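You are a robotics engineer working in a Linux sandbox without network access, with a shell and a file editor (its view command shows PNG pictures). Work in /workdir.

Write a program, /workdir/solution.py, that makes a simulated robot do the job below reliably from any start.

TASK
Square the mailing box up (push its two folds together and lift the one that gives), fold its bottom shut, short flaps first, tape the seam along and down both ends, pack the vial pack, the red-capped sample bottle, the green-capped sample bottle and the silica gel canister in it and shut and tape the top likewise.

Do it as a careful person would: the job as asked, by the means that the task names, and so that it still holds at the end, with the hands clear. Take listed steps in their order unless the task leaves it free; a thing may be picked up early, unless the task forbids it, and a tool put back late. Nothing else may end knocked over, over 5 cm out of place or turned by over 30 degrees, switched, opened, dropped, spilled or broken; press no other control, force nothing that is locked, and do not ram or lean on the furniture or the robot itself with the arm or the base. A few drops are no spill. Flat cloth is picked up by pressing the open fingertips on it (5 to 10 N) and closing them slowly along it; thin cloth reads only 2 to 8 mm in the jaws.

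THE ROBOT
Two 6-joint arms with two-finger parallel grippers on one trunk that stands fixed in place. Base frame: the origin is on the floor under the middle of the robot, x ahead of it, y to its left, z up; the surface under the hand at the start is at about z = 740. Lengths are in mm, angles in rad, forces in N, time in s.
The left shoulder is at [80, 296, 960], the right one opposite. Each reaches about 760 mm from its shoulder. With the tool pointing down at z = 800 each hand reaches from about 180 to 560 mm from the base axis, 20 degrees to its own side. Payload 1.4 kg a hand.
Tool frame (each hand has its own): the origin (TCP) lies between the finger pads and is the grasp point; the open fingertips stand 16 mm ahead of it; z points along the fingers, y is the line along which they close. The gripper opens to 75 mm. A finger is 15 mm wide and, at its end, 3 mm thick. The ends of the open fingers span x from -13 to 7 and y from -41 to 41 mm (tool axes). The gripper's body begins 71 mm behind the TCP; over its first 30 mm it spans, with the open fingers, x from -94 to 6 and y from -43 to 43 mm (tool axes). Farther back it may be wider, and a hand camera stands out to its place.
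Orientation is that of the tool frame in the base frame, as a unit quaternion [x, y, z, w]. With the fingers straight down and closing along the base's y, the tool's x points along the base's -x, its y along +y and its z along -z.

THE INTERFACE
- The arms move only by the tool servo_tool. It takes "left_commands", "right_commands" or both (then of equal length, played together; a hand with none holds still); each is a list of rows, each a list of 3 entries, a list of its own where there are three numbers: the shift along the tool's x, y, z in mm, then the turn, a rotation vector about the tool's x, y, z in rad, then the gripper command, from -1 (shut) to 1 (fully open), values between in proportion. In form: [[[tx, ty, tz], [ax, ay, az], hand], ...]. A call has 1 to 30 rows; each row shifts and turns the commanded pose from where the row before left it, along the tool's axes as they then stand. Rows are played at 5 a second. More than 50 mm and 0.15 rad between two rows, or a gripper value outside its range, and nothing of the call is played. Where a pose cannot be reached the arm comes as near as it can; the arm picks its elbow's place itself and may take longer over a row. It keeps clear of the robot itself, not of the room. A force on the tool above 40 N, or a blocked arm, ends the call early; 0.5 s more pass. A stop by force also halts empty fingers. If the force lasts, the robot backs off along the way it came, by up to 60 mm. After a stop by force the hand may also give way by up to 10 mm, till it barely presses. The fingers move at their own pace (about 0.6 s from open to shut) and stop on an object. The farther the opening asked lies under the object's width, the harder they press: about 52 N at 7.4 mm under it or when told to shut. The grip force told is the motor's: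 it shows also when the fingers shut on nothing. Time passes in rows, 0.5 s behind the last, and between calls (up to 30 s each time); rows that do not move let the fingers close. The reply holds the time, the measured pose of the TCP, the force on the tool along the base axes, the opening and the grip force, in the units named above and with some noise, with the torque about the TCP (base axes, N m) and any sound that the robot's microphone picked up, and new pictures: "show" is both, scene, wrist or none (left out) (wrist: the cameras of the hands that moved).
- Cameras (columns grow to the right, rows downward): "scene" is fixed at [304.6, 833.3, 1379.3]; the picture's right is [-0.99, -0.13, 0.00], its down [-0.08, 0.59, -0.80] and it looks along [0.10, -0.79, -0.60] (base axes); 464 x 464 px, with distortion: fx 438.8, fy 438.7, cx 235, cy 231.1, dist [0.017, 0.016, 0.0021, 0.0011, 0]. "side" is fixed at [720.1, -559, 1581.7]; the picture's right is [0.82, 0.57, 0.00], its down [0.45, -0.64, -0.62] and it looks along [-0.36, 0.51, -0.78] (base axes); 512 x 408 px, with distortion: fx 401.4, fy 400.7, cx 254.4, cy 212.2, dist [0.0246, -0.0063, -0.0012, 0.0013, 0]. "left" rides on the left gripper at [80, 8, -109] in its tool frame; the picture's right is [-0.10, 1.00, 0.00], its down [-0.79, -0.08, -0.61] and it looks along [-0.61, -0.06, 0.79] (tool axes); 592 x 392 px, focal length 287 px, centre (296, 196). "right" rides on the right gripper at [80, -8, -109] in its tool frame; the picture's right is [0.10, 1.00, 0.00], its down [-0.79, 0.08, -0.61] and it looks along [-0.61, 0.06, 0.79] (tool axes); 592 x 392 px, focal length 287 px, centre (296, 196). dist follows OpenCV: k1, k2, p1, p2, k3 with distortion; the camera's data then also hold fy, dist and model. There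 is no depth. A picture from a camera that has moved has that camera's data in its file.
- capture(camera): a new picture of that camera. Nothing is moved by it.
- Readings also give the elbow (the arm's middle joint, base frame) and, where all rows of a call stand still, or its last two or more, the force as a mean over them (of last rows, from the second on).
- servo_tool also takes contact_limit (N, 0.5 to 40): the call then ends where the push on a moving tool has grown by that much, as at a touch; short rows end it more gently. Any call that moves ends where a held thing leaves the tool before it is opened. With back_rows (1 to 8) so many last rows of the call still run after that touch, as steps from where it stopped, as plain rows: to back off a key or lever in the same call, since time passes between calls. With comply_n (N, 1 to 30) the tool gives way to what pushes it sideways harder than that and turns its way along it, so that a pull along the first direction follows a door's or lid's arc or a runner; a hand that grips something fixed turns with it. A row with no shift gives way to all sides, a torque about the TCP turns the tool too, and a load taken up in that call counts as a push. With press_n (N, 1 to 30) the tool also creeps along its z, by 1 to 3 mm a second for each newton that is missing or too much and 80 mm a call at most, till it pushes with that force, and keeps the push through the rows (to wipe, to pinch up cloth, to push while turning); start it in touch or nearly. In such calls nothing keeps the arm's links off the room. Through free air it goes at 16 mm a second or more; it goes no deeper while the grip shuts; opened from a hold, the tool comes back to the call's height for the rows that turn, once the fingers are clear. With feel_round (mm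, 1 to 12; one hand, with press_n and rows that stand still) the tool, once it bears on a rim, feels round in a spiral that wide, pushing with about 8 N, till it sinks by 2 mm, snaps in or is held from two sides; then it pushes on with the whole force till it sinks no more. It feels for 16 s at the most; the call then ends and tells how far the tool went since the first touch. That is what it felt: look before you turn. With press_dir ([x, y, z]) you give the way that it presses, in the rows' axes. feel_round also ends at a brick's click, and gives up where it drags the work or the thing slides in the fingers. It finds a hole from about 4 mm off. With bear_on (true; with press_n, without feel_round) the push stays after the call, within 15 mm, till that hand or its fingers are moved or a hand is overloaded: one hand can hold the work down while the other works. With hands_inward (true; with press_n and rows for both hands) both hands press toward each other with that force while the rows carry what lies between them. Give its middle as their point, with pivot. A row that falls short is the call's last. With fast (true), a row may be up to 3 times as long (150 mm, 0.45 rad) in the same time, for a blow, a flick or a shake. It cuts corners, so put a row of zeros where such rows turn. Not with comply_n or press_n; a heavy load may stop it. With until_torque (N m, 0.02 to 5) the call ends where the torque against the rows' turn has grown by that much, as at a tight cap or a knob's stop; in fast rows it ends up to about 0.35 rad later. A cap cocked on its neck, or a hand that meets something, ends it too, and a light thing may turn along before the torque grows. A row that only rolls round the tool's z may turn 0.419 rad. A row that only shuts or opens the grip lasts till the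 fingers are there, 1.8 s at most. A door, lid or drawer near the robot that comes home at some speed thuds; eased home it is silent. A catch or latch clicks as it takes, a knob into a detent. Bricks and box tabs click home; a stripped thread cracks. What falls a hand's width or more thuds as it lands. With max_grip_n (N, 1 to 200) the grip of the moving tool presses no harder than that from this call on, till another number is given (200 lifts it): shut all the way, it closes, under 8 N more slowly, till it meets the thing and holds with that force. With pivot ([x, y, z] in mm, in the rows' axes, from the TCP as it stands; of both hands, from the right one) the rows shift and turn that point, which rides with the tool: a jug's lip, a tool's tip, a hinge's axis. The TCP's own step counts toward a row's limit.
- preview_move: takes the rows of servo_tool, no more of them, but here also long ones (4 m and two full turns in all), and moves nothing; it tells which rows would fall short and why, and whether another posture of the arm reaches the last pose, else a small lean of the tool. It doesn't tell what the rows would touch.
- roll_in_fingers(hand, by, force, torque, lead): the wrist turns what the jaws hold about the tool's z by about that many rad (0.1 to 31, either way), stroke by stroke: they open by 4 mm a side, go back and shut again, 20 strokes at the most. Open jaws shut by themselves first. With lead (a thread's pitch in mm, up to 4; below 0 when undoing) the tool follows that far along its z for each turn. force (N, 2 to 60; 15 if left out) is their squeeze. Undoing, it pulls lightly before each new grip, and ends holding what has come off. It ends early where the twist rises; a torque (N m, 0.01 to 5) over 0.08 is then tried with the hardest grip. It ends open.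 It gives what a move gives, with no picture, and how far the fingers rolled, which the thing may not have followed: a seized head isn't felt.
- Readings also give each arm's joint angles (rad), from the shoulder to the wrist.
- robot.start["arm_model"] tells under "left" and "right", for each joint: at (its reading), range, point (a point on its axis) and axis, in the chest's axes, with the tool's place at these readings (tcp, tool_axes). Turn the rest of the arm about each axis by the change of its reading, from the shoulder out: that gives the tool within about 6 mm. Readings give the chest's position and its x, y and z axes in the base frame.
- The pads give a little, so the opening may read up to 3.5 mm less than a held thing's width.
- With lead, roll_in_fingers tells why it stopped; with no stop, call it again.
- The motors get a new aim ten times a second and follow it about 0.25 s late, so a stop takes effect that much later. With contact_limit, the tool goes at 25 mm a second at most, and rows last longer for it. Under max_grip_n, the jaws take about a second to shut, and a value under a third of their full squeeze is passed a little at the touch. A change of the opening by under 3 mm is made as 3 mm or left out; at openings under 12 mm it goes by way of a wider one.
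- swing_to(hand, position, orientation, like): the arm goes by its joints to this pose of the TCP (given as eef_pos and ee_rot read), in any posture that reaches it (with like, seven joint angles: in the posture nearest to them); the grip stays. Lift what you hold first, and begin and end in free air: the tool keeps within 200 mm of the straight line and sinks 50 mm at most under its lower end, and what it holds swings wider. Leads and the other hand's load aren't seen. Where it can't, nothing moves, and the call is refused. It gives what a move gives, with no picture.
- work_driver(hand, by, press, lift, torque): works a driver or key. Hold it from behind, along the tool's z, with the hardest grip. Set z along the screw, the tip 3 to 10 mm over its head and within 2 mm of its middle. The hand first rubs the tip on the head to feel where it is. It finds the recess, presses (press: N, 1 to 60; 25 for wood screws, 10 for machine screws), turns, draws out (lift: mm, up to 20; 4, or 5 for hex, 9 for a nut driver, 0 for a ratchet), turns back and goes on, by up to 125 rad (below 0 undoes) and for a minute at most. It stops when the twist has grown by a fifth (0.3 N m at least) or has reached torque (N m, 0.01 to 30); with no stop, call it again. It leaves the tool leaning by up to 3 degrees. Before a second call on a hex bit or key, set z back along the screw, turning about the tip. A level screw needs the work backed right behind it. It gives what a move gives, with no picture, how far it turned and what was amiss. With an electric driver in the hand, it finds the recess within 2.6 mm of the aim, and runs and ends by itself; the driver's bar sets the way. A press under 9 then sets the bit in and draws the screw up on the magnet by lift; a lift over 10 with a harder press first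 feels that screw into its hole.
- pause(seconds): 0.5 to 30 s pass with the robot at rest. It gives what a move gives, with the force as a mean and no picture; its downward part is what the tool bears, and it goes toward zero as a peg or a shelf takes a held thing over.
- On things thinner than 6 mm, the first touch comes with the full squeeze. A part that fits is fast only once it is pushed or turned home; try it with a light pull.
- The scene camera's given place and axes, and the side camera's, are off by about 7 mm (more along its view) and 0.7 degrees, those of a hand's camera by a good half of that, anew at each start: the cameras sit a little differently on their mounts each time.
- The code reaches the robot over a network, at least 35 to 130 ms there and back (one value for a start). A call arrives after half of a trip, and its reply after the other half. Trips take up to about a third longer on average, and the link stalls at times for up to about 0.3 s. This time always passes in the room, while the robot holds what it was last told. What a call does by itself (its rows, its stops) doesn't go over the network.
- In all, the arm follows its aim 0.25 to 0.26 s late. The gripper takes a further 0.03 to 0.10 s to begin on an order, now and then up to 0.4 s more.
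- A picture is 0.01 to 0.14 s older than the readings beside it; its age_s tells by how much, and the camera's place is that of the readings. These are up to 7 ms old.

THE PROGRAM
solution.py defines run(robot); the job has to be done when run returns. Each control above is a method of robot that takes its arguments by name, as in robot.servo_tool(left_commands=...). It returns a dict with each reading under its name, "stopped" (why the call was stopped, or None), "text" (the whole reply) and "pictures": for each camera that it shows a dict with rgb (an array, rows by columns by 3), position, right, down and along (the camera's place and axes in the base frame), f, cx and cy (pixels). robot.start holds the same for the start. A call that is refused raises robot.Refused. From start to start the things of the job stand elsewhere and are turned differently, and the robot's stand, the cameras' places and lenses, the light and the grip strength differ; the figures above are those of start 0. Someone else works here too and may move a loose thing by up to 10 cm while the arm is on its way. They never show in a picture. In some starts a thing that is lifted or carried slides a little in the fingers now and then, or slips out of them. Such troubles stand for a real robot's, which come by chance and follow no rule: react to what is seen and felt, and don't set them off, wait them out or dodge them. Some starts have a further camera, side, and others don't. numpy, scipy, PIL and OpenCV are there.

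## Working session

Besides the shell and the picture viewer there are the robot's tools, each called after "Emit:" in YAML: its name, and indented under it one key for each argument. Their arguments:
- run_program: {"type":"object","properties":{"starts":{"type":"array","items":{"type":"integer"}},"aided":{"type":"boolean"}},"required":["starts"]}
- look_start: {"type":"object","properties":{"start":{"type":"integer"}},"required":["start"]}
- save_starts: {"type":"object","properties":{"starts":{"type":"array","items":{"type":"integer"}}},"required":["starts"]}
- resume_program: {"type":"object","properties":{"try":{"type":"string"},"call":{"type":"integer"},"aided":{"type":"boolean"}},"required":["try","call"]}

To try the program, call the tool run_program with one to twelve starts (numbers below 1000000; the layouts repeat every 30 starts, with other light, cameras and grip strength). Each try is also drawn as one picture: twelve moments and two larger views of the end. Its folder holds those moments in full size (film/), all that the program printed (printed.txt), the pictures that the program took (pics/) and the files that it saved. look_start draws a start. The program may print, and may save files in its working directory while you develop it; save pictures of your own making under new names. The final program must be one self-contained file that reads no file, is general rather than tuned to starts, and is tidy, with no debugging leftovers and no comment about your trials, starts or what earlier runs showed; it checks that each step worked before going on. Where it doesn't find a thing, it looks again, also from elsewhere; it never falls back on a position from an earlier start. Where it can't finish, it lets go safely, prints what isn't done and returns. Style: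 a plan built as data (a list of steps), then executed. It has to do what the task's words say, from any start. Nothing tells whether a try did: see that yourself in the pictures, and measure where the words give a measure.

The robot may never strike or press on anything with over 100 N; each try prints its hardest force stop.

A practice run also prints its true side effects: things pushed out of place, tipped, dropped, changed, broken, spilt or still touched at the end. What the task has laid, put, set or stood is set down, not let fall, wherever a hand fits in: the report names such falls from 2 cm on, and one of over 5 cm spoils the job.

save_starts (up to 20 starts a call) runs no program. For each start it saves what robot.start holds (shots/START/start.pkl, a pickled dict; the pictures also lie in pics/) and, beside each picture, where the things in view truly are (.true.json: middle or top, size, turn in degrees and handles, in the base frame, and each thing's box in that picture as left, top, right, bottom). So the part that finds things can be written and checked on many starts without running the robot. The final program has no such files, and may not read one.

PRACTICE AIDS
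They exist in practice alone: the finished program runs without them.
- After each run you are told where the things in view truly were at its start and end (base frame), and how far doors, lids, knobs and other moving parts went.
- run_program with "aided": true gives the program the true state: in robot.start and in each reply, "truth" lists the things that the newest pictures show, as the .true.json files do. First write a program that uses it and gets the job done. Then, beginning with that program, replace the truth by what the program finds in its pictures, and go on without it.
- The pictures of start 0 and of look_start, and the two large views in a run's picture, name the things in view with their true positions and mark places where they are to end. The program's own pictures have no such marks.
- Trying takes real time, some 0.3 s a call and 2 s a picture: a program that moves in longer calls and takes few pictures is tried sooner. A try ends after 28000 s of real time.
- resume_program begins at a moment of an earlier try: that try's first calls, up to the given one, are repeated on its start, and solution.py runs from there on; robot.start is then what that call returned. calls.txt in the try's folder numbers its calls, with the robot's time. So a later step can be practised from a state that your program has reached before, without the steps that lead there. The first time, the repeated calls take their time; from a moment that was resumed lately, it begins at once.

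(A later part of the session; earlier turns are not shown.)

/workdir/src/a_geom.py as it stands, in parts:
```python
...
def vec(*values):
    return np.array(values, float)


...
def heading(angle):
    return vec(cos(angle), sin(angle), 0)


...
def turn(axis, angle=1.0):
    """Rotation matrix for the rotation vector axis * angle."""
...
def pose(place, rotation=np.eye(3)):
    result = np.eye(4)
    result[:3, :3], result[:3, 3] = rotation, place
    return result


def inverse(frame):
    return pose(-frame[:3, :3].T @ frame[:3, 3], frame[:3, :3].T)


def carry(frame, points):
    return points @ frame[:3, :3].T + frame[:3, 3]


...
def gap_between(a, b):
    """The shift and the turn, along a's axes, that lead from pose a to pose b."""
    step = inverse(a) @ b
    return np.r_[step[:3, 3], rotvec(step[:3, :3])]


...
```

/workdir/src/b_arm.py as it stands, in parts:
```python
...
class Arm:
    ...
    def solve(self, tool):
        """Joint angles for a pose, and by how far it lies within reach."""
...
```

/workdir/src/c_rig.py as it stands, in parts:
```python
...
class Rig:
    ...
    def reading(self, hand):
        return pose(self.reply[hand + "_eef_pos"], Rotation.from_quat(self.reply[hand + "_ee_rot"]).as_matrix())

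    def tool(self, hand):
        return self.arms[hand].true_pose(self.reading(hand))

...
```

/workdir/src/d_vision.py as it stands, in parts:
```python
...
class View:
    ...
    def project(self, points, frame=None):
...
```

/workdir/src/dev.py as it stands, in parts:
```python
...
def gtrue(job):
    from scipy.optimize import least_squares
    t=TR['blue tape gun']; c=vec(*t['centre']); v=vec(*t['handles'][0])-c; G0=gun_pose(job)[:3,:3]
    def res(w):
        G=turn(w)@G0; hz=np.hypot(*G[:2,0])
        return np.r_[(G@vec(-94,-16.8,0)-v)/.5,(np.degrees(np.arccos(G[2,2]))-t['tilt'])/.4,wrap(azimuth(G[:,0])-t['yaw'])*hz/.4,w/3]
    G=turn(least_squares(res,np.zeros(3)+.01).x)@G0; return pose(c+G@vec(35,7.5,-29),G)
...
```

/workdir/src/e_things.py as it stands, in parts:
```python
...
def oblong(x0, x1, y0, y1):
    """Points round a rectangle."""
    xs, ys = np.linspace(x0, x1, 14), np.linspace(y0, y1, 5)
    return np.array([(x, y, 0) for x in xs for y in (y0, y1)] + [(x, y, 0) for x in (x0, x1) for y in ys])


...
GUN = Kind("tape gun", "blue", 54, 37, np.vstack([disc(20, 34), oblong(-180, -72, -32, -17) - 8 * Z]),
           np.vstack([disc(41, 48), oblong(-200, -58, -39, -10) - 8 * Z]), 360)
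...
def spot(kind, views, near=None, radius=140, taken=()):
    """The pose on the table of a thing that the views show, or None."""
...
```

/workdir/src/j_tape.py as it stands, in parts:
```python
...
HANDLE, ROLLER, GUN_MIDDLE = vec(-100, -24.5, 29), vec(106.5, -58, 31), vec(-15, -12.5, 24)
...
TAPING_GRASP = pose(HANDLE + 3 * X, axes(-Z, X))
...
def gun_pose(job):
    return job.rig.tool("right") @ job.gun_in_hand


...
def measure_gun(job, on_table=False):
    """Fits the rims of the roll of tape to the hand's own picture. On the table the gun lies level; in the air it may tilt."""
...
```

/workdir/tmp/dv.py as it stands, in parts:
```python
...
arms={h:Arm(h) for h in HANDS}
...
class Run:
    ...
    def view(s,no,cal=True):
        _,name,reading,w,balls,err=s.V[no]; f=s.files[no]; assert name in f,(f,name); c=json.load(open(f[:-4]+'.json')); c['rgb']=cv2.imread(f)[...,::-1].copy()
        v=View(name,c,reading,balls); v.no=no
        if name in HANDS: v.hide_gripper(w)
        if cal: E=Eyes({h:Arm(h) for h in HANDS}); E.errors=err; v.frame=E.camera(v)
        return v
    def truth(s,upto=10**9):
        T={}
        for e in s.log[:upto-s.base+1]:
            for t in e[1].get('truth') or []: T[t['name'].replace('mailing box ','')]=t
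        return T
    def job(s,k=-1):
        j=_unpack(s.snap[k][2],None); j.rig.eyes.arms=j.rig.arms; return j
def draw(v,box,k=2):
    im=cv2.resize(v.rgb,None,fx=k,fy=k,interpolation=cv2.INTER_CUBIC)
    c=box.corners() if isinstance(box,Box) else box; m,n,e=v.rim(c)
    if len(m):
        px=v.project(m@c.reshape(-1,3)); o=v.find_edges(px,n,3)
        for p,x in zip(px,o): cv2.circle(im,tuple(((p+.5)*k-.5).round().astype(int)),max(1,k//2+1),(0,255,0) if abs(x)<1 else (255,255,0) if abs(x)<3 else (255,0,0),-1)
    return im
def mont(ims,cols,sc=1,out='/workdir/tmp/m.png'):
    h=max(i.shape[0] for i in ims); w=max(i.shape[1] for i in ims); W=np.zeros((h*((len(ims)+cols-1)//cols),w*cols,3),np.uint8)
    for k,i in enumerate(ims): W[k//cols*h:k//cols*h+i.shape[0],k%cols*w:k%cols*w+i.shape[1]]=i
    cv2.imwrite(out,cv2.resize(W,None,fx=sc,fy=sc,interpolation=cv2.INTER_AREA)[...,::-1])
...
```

```bash
cd /workdir && cat runs/072_start22/printed.txt; ls runs/072_start22 runs/072_start22/pics | head -80
```

```text
[95 t173] span -23 box [434.  43. 828.] az-91 sh2 fl[0. 0. 0. 0.] err[ 1. -4.  0.] -0.2 lw=40
[96 t176] span -144 box [434.  43. 828.] az-91 sh2 fl[0. 0. 0. 0.] err[ 2. -5.  2.] -0.2 lw=105
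[101 t192] over box [434.  43. 828.] az-91 sh2 fl[0. 0. 0. 0.] err[  1. -12.   0.] -0.2 lw=135
[106 t200] square the box up box [436.  34. 828.] az-91 sh92 fl[0. 0. 0. 0.] err[ 0. -1.  0.] 0.0 lw=92
[117 t225] stand it bottom up box [418.  -9. 876.] az109 sh85 fl[-2.  0. -0. -0.] err[-2. -4. -0.] 0.1 lw=85
[130 t259] n8 reached [170, 170] box [418.  -9. 876.] az109 sh85 fl[-2.  0. -0. -0.] err[  1. -16.  -0.] 2.1 lbf=170 lw=88 rbf=167 bbf=-3
[134 t268] bottom: fold the short box [418. -16. 876.] az111 sh87 fl[-3. 92. -1. 92.] err[-1.  0. -0.] -0.3 lbf=104 lw=88 rbf=102 bbf=-3
[144 t298] rolled box [ 429. -102.  876.] az130 sh87 fl[-3. 92. -1. 92.] err[-0. -2. -0.] -0.6 lbf=104 lw=88 rbf=102 bbf=81
[151 t309] bottom: fold the far l box [ 429. -105.  876.] az129 sh88 fl[46. 92. -1. 92.] err[-2.  0. -0.] -0.1 lbf=104 lw=88 rbf=102 bbf=48
[158 t336] rolled box [ 429. -105.  876.] az129 sh88 fl[46. 92. -1. 92.] err[ 0. -2. -0.] 0.9 lbf=104 fbf=81 lw=88 rbf=102 bbf=47
[163 t346] bottom: fold the near  box [ 430. -106.  876.] az130 sh88 fl[46. 92. 46. 92.] err[-2.  1. -0.] 0.2 lbf=104 fbf=47 lw=88 rbf=102 bbf=47
[199 t424] held box [ 430. -106.  876.] az130 sh88 fl[90. 92. 90. 92.] err[-2.  1. -0.] 0.2 lbf=104 fbf=91 lw=88 rbf=102 bbf=90
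  -185 30 -35 0.0 0.0 [-183.    2.   33.] [-196.    5.   34.] l-36 sk2 ti0 
  -165 -55 -40 0.0 0.0 [-166.   -1.  -47.] [-178.    7.  -47.] l-40 sk0 ti-0 
  -165 -58 -40 0.0 0.0 [-165.   -0.  -53.] [-177.    8.  -51.] l-40 sk-0 ti0 
  -138 -60 -40 3.5 0.0 [-127.    5.  -55.] [-141.   11.  -55.] l-43 sk-1 ti1 
  -138 -48 -40 3.5 0.0 [-127.    2.  -44.] [-141.    8.  -44.] l-42 sk-1 ti0 
  -138 -25 -40 3.5 0.0 [-126.    1.  -26.] [-140.    8.  -24.] l-41 sk0 ti1 
  -138 -5 -40 3.5 0.0 [-126.   -0.   -4.] [-140.    7.   -4.] l-40 sk-0 ti0 
  -138 3 -40 3.5 0.0 [-116.    4.   11.] [-129.   11.   12.] l-43 sk-1 ti1 
  -138 8 -40 3.5 0.0 [-108.    4.   17.] [-121.   11.   18.] l-43 sk-2 ti1 
  -112 14 -35 2 4 [-102.    1.   12.] [-114.    7.   13.] l-33 sk1 ti0 
  -95 14 -25 1 7 [-100.   -1.   10.] [-111.    6.   14.] l-22 sk2 ti-0 r
  -70 14 -10 0 8 [-80.  -8.  10.] [-91.   0.  13.] l-8 sk2 ti0 r
  -40 14 0 0 8 [-49.  -5.  10.] [-60.   5.  13.] l1 sk1 ti1 r
  -10 14 5 0 8 [-19.  -2.  10.] [-29.   7.  13.] l5 sk-0 ti1 r
  20 14 10 0 8 [12. -0. 10.] [ 2.  8. 13.] l10 sk-0 ti1 r
  50 14 10 0 8 [41.  1. 10.] [29.  8. 13.] l11 sk1 ti1 r
  80 14 10 0 8 [71.  0. 10.] [60.  7. 13.] l11 sk1 ti1 r
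  105 14 30 0 7 [98. -1. 11.] [86.  6. 14.] l30 sk0 ti1 r
  115 14 48 0 6 [110.   1.  11.] [99.  6. 14.] l48 sk1 ti-0 r
  134 0 65 -2 0.0 [113.   3.  13.] [104.   8.  14.] l68 sk3 ti0 
  134 -5 74 -2 0.0 [115.   2.  13.] [105.   7.  15.] l77 sk2 ti-0 
  134 -12 74 -3 0.0 [112.   3.  13.] [103.   7.  14.] l77 sk2 ti0 
  134 -12 74 -6 0.0 [92. 15. 14.] [84. 20. 14.] l79 sk5 ti2 
  134 -25 74 -6 0.0 [85. 12. 12.] [77. 17. 14.] l79 sk4 ti1 
  134 -35 74 -6 0.0 [79.  6. 12.] [71. 11. 14.] l79 sk3 ti-0 r
  134 -48 62 -6 0.0 [66. -5. 11.] [56.  0. 14.] l69 sk2 ti-2 r
  134 -60 62 -6 0.0 [65. -7.  9.] [55. -1. 14.] l69 sk2 ti-2 
  134 -60 50 -4 0.0 [ 67. -21.  10.] [ 55. -13.  14.] l56 sk0 ti-3 
  134 -60 40 -4 0.0 [ 71. -29.  10.] [ 59. -20.  15.] l43 sk-0 ti-4 
  134 -60 34 -4 0.0 [ 78. -27.  10.] [ 65. -19.  14.] l36 sk-0 ti-3 
  134 -60 28 -4 0.0 [ 81. -25.  10.] [ 68. -18.  14.] l29 sk-1 ti-3 
  134 -60 20 -4 0.0 [ 82. -29.  10.] [ 69. -22.  14.] l20 sk0 ti-4 
  170 -60 25 0.0 0.0 [171.  16. -54.] [158.  23. -51.] l19 sk-6 ti8 s
  175 50 15 0.0 0.0 [174.  10.  51.] [162.  17.  54.] l13 sk-3 ti5 
  0 90 0 0.0 0.0 [ 0. 11. 89.] [-10.  19.  91.] l-1 sk1 ti4 
[254 t538] bottom: tape the seam box [ 430. -104.  876.] az130 sh87 fl[90. 92. 90. 92.] err[-0. -1. -0.] 0.0 lbf=104 fbf=90 lw=88 rbf=102 bbf=90
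real 596 s 27 pics
runs/072_start22:
calls.txt
film
film.png
log.pkl
pics
printed.txt
solution.py

runs/072_start22/pics:
132_side.json
132_side.png
133_right.json
133_right.png
134_left.json
134_left.png
146_side.json
146_side.png
147_scene.json
147_scene.png
165_side.json
165_side.png
166_left.json
166_left.png
173_side.json
173_side.png
174_scene.json
174_scene.png
175_right.json
175_right.png
183_side.json
183_side.png
184_scene.json
184_scene.png
185_left.json
185_left.png
198_left.json
198_left.png
201_right.json
201_right.png
204_right.json
204_right.png
207_right.json
207_right.png
209_right.json
209_right.png
212_right.json
212_right.png
215_right.json
215_right.png
218_right.json
218_right.png
220_right.json
220_right.png
228_right.json
228_right.png
240_right.json
240_right.png
286_right.json
286_right.png
296_side.json
296_side.png
297_left.json
297_left.png
```

View /workdir/runs/072_start22/film.png

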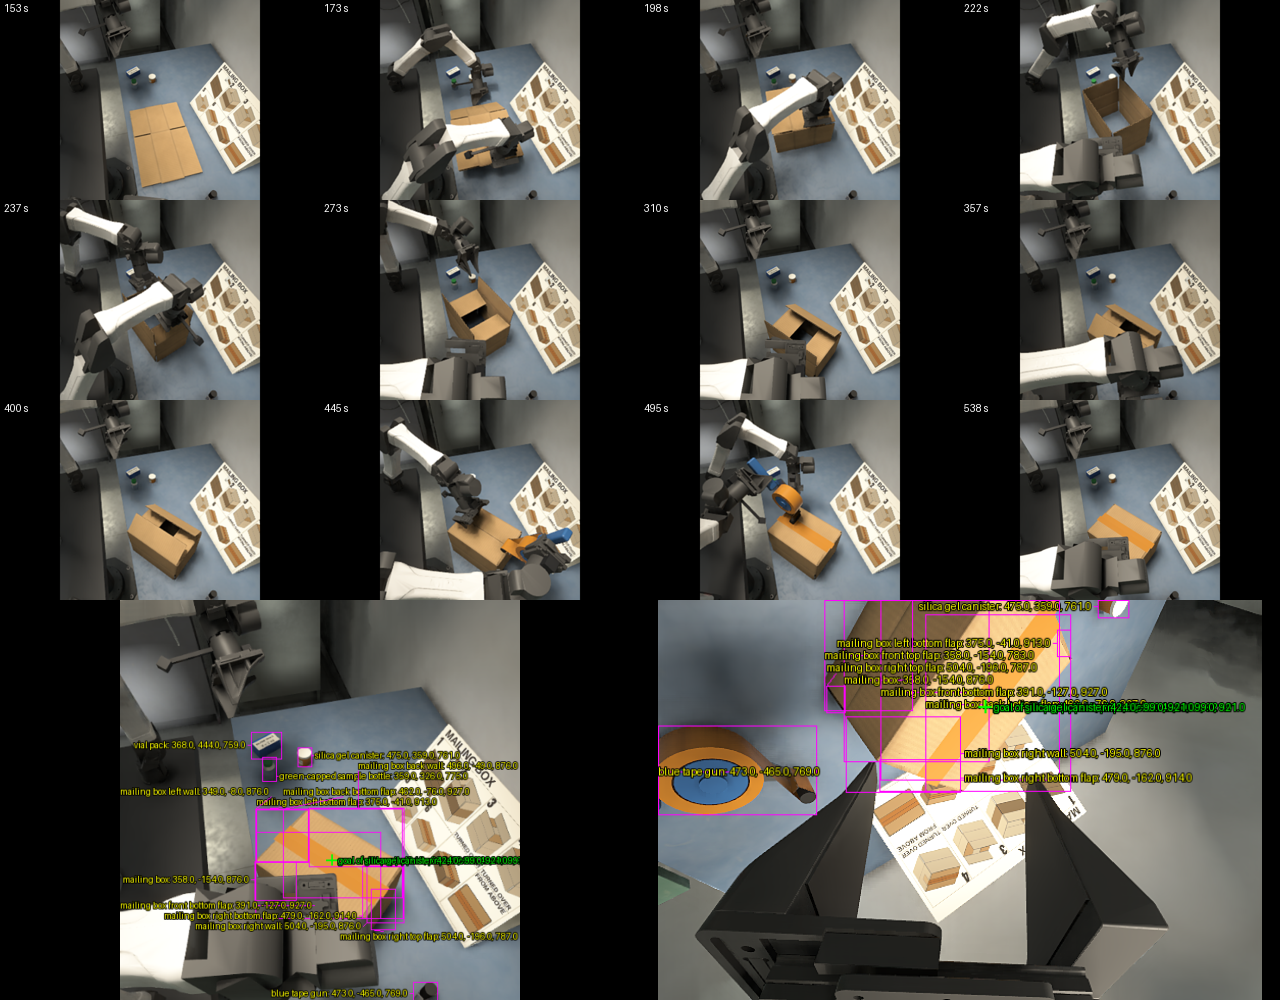

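```bash
cd /workdir && cat > tmp/u1.py <<'E'
exec(open('tmp/dv.py').read())
R=Run(72); print(list(R.V)); print([(s[0],s[1]) for s in R.snap])
j=R.job(-1); print(j.rig.eyes.errors[18:36], j.rig.eyes.errors[:18]); print(np.sqrt(np.diag(j.rig.eyes.spread))[18:36])
nos=[n for n in R.V if R.V[n][1]=='right'][-4:]
print(nos)
ims=[]
for n in nos:
    v=R.view(n); ims.append(draw(v,j.box,1))
mont(ims,2,1.2)
E
python3 tmp/u1.py
```

```text
[104, 105, 106, 116, 117, 133, 134, 140, 141, 142, 149, 150, 151, 163, 166, 168, 171, 173, 176, 178, 181, 183, 190, 201, 244, 253, 254]
[(87, 'square the box up'), (106, 'stand it bottom up'), (117, 'bottom: fold the short flaps'), (134, 'bottom: fold the far long flap'), (151, 'bottom: fold the near long flap'), (163, 'bottom: tape the seam'), (254, 'turn the box to face the robot')]
[ 0.3  0.6  0.  -1.1  0.6  3.9 -2.5 -3.   0.1 -0.4 -0.9  0.   3.5 -2.1  3.1 -0.1 -0.1  0.1] [ 0.1  0.3 -0.1 -0.   0.3 -0.8 -1.2 -1.8 -3.3  0.4 -0.7  0.  -2.5  0.2  1.5  0.1  0.2  0.2]
[0.3 0.3 0.3 0.3 0.1 0.4 1.2 1.2 2.1 0.1 0.2 0.3 1.  0.9 1.2 0.1 0.2 0.3]
[183, 190, 201, 244]
```

View /workdir/tmp/m.png

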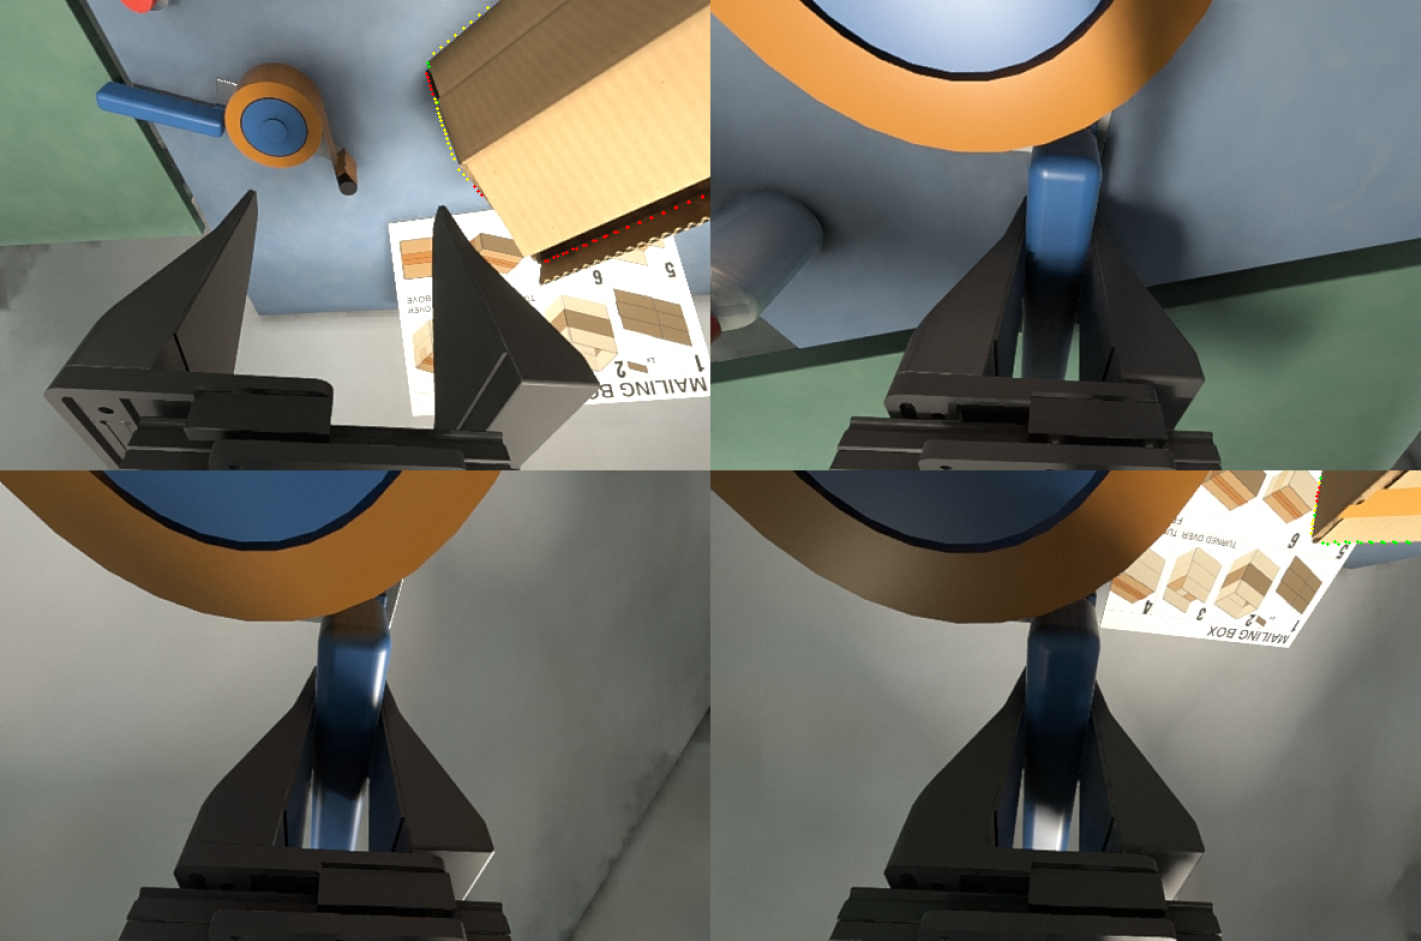

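```bash
cd /workdir && cat > tmp/u2.py <<'E'
exec(open('tmp/dv.py').read())
R=Run(72); j=R.job(-1)
class J: pass
gih=inverse(TAPING_GRASP)
for n in range(184,253):
    e=R.log[n-R.base][1]
    if 'left_eef_pos' not in e: continue
    T={t['name']:t for t in e.get('truth') or []}
    if 'blue tape gun' not in T: continue
    TR['blue tape gun']=T['blue tape gun']
    j.rig.reply=e; j.gun_in_hand=gih
    g=gtrue(j); est=gun_pose(j); tool=j.rig.tool('right')
    d=gap_between(est@pose(HANDLE),g@pose(HANDLE))
    q=np.degrees(j.rig.arms['right'].solve(j.rig.reading('right'))[0])
    print(n,R.log[n-R.base][0][:6],'q',q.round(),'dworld',(carry(g,HANDLE)-carry(est,HANDLE)).round(1),'dgun',d.round(1),'rotw',(est[:3,:3]@d[3:]).round(1), T['blue tape gun'].get('tilt'))
E
python3 tmp/u2.py | awk 'NR<12 || NR%2==0'
```

```text
184 servo_ q [-34.  50.  65.  65.  -1.  72.] dworld [ -1.4  -3.8 -68.6] dgun [ -3.8   0.2 -68.6   0.1  -0.2  -0.6] rotw [ 0.2  0.  -0.6] 0
185 servo_ q [-34.  53.  68.  60.  -1.  72.] dworld [ -3.3  -3.1 -40.5] dgun [ -3.8   2.2 -40.5   0.3  -0.3  -0.4] rotw [ 0.4  0.2 -0.4] 0
186 servo_ q [-33.  53.  68.  60.  -1.  73.] dworld [ -3.4  -5.1 -34.6] dgun [ -5.9   1.3 -34.7  -0.3  -0.2  -0.2] rotw [ 0.1 -0.4 -0.2] 0
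187 servo_ q [-33.  53.  68.  60.  -1.  73.] dworld [ -3.9  -5.2 -35. ] dgun [ -6.4   1.8 -34.9  -0.1   0.2  -0. ] rotw [-0.2 -0.  -0. ] 0
188 servo_ q [-33.  56.  70.  54.  -1.  73.] dworld [-6.1 -4.  -2.7] dgun [-5.9  4.4 -2.7  0.4  0.1 -0. ] rotw [ 0.   0.4 -0. ] 0
189 servo_ q [-33.  57.  70.  55.  -1.  73.] dworld [-5.7 -4.1 -1.7] dgun [-5.8  3.9 -1.7  0.2  0.2  0. ] rotw [-0.1  0.2  0. ] 0
191 servo_ q [-33.  51.  59.  72.  -1.  73.] dworld [-4.4 -5.8 -2.6] dgun [-7.   2.1 -2.5 -0.3 -0.  -0.4] rotw [-0.1 -0.3 -0.4] 0
192 servo_ q [-34.   3.  94.  39.  43. -38.] dworld [-4.3 -4.2 -0.6] dgun [ 3.3  2.6  4.4  0.5 -0.1 -0.8] rotw [ 0.4  0.2 -0.8] 60
193 servo_ q [-34.   3.  94.  39.  43. -38.] dworld [-5.1 -4.5 -1. ] dgun [ 4.   2.5  5.  -1.7  0.2 -0.6] rotw [1.4 0.3 1.2] 60
194 servo_ q [-34.   3.  94.  39.  43. -38.] dworld [-5.  -4.4 -1. ] dgun [ 4.   2.5  4.9 -1.7  0.2 -0.6] rotw [1.4 0.3 1.2] 60
195 servo_ q [-34.   3.  94.  39.  43. -38.] dworld [-5.  -4.4 -0.9] dgun [ 3.9  2.5  4.9 -1.7  0.2 -0.6] rotw [1.4 0.3 1.2] 60
196 servo_ q [-34.   3.  94.  39.  43. -38.] dworld [-4.9 -4.4 -0.9] dgun [ 3.8  2.5  4.8  1.1  0.8 -0.6] rotw [ 0.3 -0.8 -1.3] 61
198 servo_ q [-34.   3.  94.  39.  43. -38.] dworld [-4.8 -4.4 -0.8] dgun [ 3.7  2.5  4.7  1.1  0.8 -0.6] rotw [ 0.3 -0.8 -1.3] 61
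200 servo_ q [-21.  37.  72. -16.  59.  30.] dworld [ -3.9 -10.8  -3.6] dgun [-0.3  7.   9.8  0.2  1.2 -0.8] rotw [ 1.2 -0.1 -0.9] 90
203 servo_ q [-21.  44.  84. -35.  60.  34.] dworld [ -4.7 -10.4  -2.6] dgun [-0.9  5.5 10.3 -0.2  0.9 -0.5] rotw [ 0.9 -0.3 -0.5] 90
205 servo_ q [-18.  38.  93. -38.  59.  36.] dworld [ -3.2 -10.7  -2.9] dgun [-1.6  6.4  9.5 -0.1  1.  -0.2] rotw [ 0.7 -0.5 -0.6] 90
207 servo_ q [-18.  33.  91. -30.  58.  35.] dworld [ -3.5 -11.1  -2.9] dgun [-1.6  6.7  9.9 -0.2  1.1 -0. ] rotw [ 0.7 -0.7 -0.6] 90
209 servo_ q [-17.  31.  90. -27.  59.  36.] dworld [ -3.3 -10.3  -2.9] dgun [-1.3  6.1  9.3  0.1  0.9 -0.4] rotw [ 0.6 -0.2 -0.7] 89
211 servo_ q [-11.  12. 106. -25.  49.  17.] dworld [-3.9 -9.6  0.2] dgun [-2.   4.7  9.   0.2  1.  -0.7] rotw [ 1.  -0.3 -0.6] 90
213 servo_ q [  7.  -9. 120. -19.  30.  -5.] dworld [-3.6 -8.   1.8] dgun [-1.6  4.1  7.8 -0.3  0.1 -0.1] rotw [ 0.2 -0.   0.3] 89
215 servo_ q [ 15. -15. 124. -17.  23.  -9.] dworld [-3.6 -8.2  1.7] dgun [-1.1  4.2  8.  -1.   0.5 -0.3] rotw [ 0.5 -0.1  1. ] 89
217 servo_ q [ 15. -15. 124. -17.  23.  -9.] dworld [-3.5 -8.4  1.7] dgun [-1.1  4.4  8.  -1.   0.5 -0.3] rotw [ 0.5 -0.1  1. ] 89
219 servo_ q [ 15. -15. 124. -17.  23.  -9.] dworld [-3.3 -7.8  1.6] dgun [-1.   4.1  7.5  0.1  0.4  0.3] rotw [ 0.  -0.5 -0.1] 89
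221 servo_ q [ 32. -20. 127. -15.   6. -14.] dworld [-2.9 -8.2  2.6] dgun [-1.6  4.9  7.5  0.1  0.4  0. ] rotw [ 0.3 -0.4 -0. ] 89
223 servo_ q [ 62. -15. 128. -21. -24. -32.] dworld [-2.3 -6.6  2.7] dgun [-0.5  4.5  6.  -0.3  0.2  0.4] rotw [-0.3 -0.3  0.4] 89
225 servo_ q [ 84.  13. 127. -48. -48. -70.] dworld [-2.3 -3.2  1.7] dgun [0.4 2.  3.8 0.2 0.1 0.5] rotw [-0.2 -0.5  0. ] 90
227 servo_ q [ 86.  20. 128. -57. -49. -79.] dworld [-4.2 -2.6  1.4] dgun [-0.8  1.3  4.9 -0.4  0.7  0.6] rotw [-0.6 -0.2  0.7] 90
229 servo_ q [ 83.  18. 131. -57. -49. -80.] dworld [-4.5 -2.1  1.1] dgun [-1.1  0.9  4.9 -0.5  0.5  0.8] rotw [-0.9 -0.1  0.7] 89
231 servo_ q [ 78.   9. 136. -55. -41. -72.] dworld [-4.3 -3.3  1.4] dgun [-0.6  1.5  5.3  0.2  0.6  1.2] rotw [-0.7 -1.   0.4] 92
233 servo_ q [ 72.  -1. 136. -48. -33. -59.] dworld [-2.9 -4.8  2.4] dgun [-0.1  3.3  5.2 -0.4 -0.1  1.2] rotw [-1.2 -0.4  0.1] 93
235 servo_ q [ 61. -12. 132. -32. -22. -39.] dworld [-3.5 -5.7  2.9] dgun [-1.5  3.6  6.2 -0.2  0.2  1.2] rotw [-0.9 -0.8  0.2] 93
237 servo_ q [ 49. -17. 131. -27. -11. -23.] dworld [-3.5 -6.1  3.3] dgun [-2.7  3.5  6.3 -0.1  0.3  0.9] rotw [-0.5 -0.8  0.2] 94
239 servo_ q [ 59. -15. 111.   1. -18. -13.] dworld [-4.  -4.6  1.5] dgun [-0.8  0.9  6.2 -0.1 -0.   1.1] rotw [-0.8 -0.7  0.2] 85
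241 servo_ q [ 12. -12. 102.   6.  28.  -4.] dworld [-2.9 -6.3  0.3] dgun [ 0.1  2.9  6.3 -0.5  0.1 -0.1] rotw [ 0.2 -0.   0.5] 86
243 servo_ q [-34.   2.  95.  39.  43. -38.] dworld [-4.6 -4.8 -0.8] dgun [ 3.7  3.   4.7 -0.6  0.2 -0.2] rotw [ 0.5 -0.   0.4] 60
246 servo_ q [-34.  55.  66.  60.   0.  73.] dworld [-6.  -5.7 -2.4] dgun [-7.5  3.7 -2.3  0.2  0.2 -0.1] rotw [-0.2  0.2 -0.1] 1
248 servo_ q [-34.  57.  67.  58.   0.  73.] dworld [-6.  -6.3 -2.3] dgun [-8.   3.5 -2.2  0.6  0.5 -0.2] rotw [-0.3  0.8 -0.2] 1
250 servo_ q [-34.  58.  68.  55.  -0.  73.] dworld [-3.9 -4.5 -0.9] dgun [-5.6  2.  -0.8  0.4  0.3  0.1] rotw [-0.1  0.5  0.1] 0
252 servo_ q [-10.  -4.  88.  85.  34.   3.] dworld [ 153.7 -285.6 -330.8] dgun [-168.4  400.8 -160.3   33.8   22.6  -93.4] rotw [ -8.7  39.4 -93.5] 0
```

```bash
cd /workdir && cat > tmp/u3.py <<'E'
exec(open('tmp/dv.py').read())
R=Run(72); j=R.job(-1)
ims=[]
for n in (183,190,201,244):
    v=R.view(n); e=R.log[n-R.base-1][1]
    k=n
    while 'left_eef_pos' not in R.log[k-R.base][1]: k-=1
    j.rig.reply=R.log[k-R.base][1]; j.gun_in_hand=inverse(TAPING_GRASP)
    TR['blue tape gun']=R.truth(n)['blue tape gun']
    g=gun_pose(j)
    if n==183: g=pose(vec(*TR['blue tape gun']['centre']),turn(Z,TR['blue tape gun']['yaw']))@pose(vec(35,7.5,-29)); print(TR['blue tape gun']); print(gap_between(g,spot(GUN,[v],g[:3,3])))
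    im=cv2.resize(v.rgb,None,fx=2,fy=2,interpolation=cv2.INTER_CUBIC)
    P=[r*heading(a)+54*Z for r in (55,39.5) for a in range(0,360,4)]+list(oblong(-183,-68,-35.5,-13.5)+46*Z)+[ROLLER*vec(1,1,0)+54*Z+12*heading(a) for a in range(0,360,20)]
    for p in v.project(carry(g,np.array(P))):
        if abs(p).max()<2000: cv2.circle(im,tuple(((p+.5)*2-.5).round().astype(int)),2,(0,255,0),-1)
    ims.append(im[:500,150:1000])
    if n>183:
        j.rig.view=lambda name:v
        measure_gun(j,n==190); print(n,gap_between(inverse(TAPING_GRASP)@pose(HANDLE),j.gun_in_hand@pose(HANDLE)), 'roller',gap_between(inverse(TAPING_GRASP)@pose(ROLLER),j.gun_in_hand@pose(ROLLER))[:3])
mont(ims,2,1)
E
python3 tmp/u3.py
```

```text
{'name': 'blue tape gun', 'centre': [468.0, -460.0, 769.0], 'size': [307.0, 125.0, 58.0], 'yaw': 70.0, 'tilt': 0, 'foot_top_z': [740.0, 798.0], 'handles': [[452.0, -553.0, 769.0]]}
[ 6.6 -1.9  0.   0.   0.   0.5]
190 [ 1.5  2.2  3.   0.   0.2 -0. ] roller [1.5 2.2 2.4]
201 [ 2.   2.7  0.  -0.  -1.5  0. ] roller [1.9 2.7 5.5]
244 [ 2.4  3.5 -0.2  0.  -1.9 -0. ] roller [2.2 3.5 6.5]
```

View /workdir/tmp/m.png

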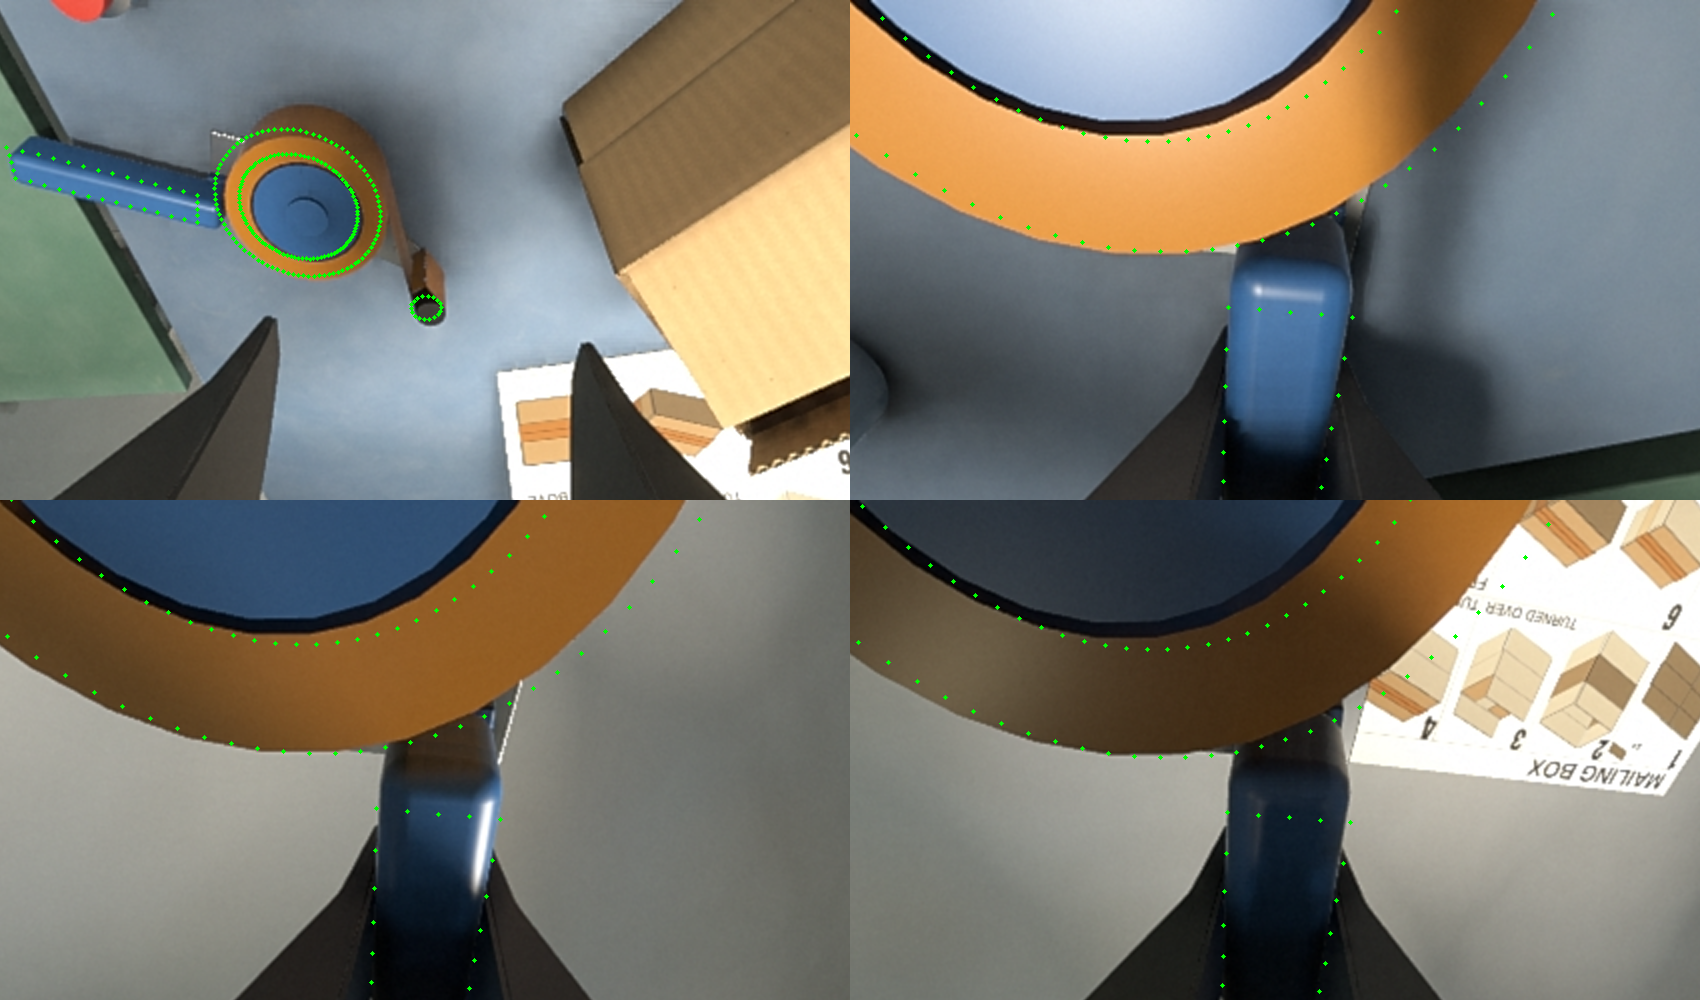

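```bash
cd /workdir && ls runs/072_start22/film; python3 - <<'E'
import cv2,glob,numpy as np
d='runs/072_start22/'
fs=[d+'pics/296_side.png',d+'pics/297_left.png']
ims=[cv2.resize(cv2.imread(f),None,fx=1.6,fy=1.6,interpolation=cv2.INTER_CUBIC) for f in fs]
h=max(i.shape[0] for i in ims)
cv2.imwrite('tmp/m.png',np.hstack([np.pad(i,((0,h-i.shape[0]),(0,0),(0,0))) for i in ims]))
E
cat exp/e1[5-9].py 2>/dev/null | head -5; ls exp; grep -n "heard" runs/050*/printed.txt | head -5; head -70 runs/050*/printed.txt | cut -c1-170
```

```text
00_153s.png
01_173s.png
02_198s.png
03_222s.png
04_237s.png
05_273s.png
06_310s.png
07_357s.png
08_400s.png
09_445s.png
10_495s.png
11_538s.png
def main(b):
    H=hinges(b); O,d=frame(H); SEEN.update(b.truth); g=Gun(b,O,d)
    b.move(left=[holdseam(b,O,d,85,14,0,40),holdseam(b,O,d,90,20,0,30,-3)],step=10,hold=2); g.track()
    g.go(-150,-55,-40,step=20)
    g.go(-134,-55,-40,3.5); g.go(-134,-45,-40,3.5); g.go(-134,-20,-40,3.5); g.go(-134,-5,-40,3.5); x0=g.where()[0][0]
e1.py
e10.py
e11.py
e12.py
e13.py
e14.py
e15.py
e16.py
e17.py
e18.py
e19.py
e2.py
e20.py
e21.py
e22.py
e23.py
e24.py
e25.py
e26.py
e27.py
e28.py
e29.py
e3.py
e30.py
e4.py
e5.py
e6.py
e7.py
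e8.py
e9.py
flip.py
fold.py
fold2.py
gun.py
sq.py
stand.py
turn.py
      box moved [-0.  0.  0.] bbf=91 fbf=90 btf=1
(134, 0, 65, -2, 0) -> [138.  -7.   9.] [132.   7.  -1.] [63.  2.  1.] F [ 1.  4. -4.]
(134, -5, 74, -2, 0) -> [137. -11.   2.] [132.   4.  -8.] [73.  1. -0.] F [-1.  1. -3.]
(134, -12, 74, -3, 0) -> [136. -12.  -5.] [132.   3. -14.] [73.  1. -0.] F [-0.  1. -3.]
(134, -12, 74, -6, 0) -> [132. -10.  -6.] [129.   1. -16.] [74.  1. -0.] F [-2.  1. -4.]
(134, -25, 74, -6, 0) -> [132. -11. -17.] [129.   1. -27.] [74.  1.  0.] F [-1.  3. -2.] rip
(134, -35, 74, -6, 0) -> [132. -12. -27.] [129.   1. -37.] [74.  1.  0.] F [-2.  2. -3.]
(134, -48, 62, -6, 0) -> [131. -18. -35.] [128.  -3. -45.] [63.  0. -0.] F [-4.  5. -4.] rip
(134, -60, 62, -6, 0) -> [131. -17. -43.] [128.  -3. -54.] [63. -0.  0.] F [-3.  3. -2.]
      box moved [8. 0. 0.] bbf=90 fbf=90 btf=1
(134, -60, 50, -4, 0) -> [135. -23. -48.] [131.  -6. -60.] [49. -0. -0.] F [-3.  3. -4.]
(134, -60, 40, -4, 0) -> [134. -25. -47.] [133.  -8. -62.] [39. -1. -0.] F [-1.  3. -4.] snap
(170, -60, 25, 0, 0) -> [183. -24. -52.] [180.  -7. -66.] [22. -3.  1.] F [ 0.  0. -6.]
(200, 40, 15, 0, 0) -> [207. -25.  50.] [205.  -8.  37.] [14. -2.  1.] F [ 0. -0. -5.]
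      box moved [5. 2. 0.] bbf=90 fbf=90 btf=1
```

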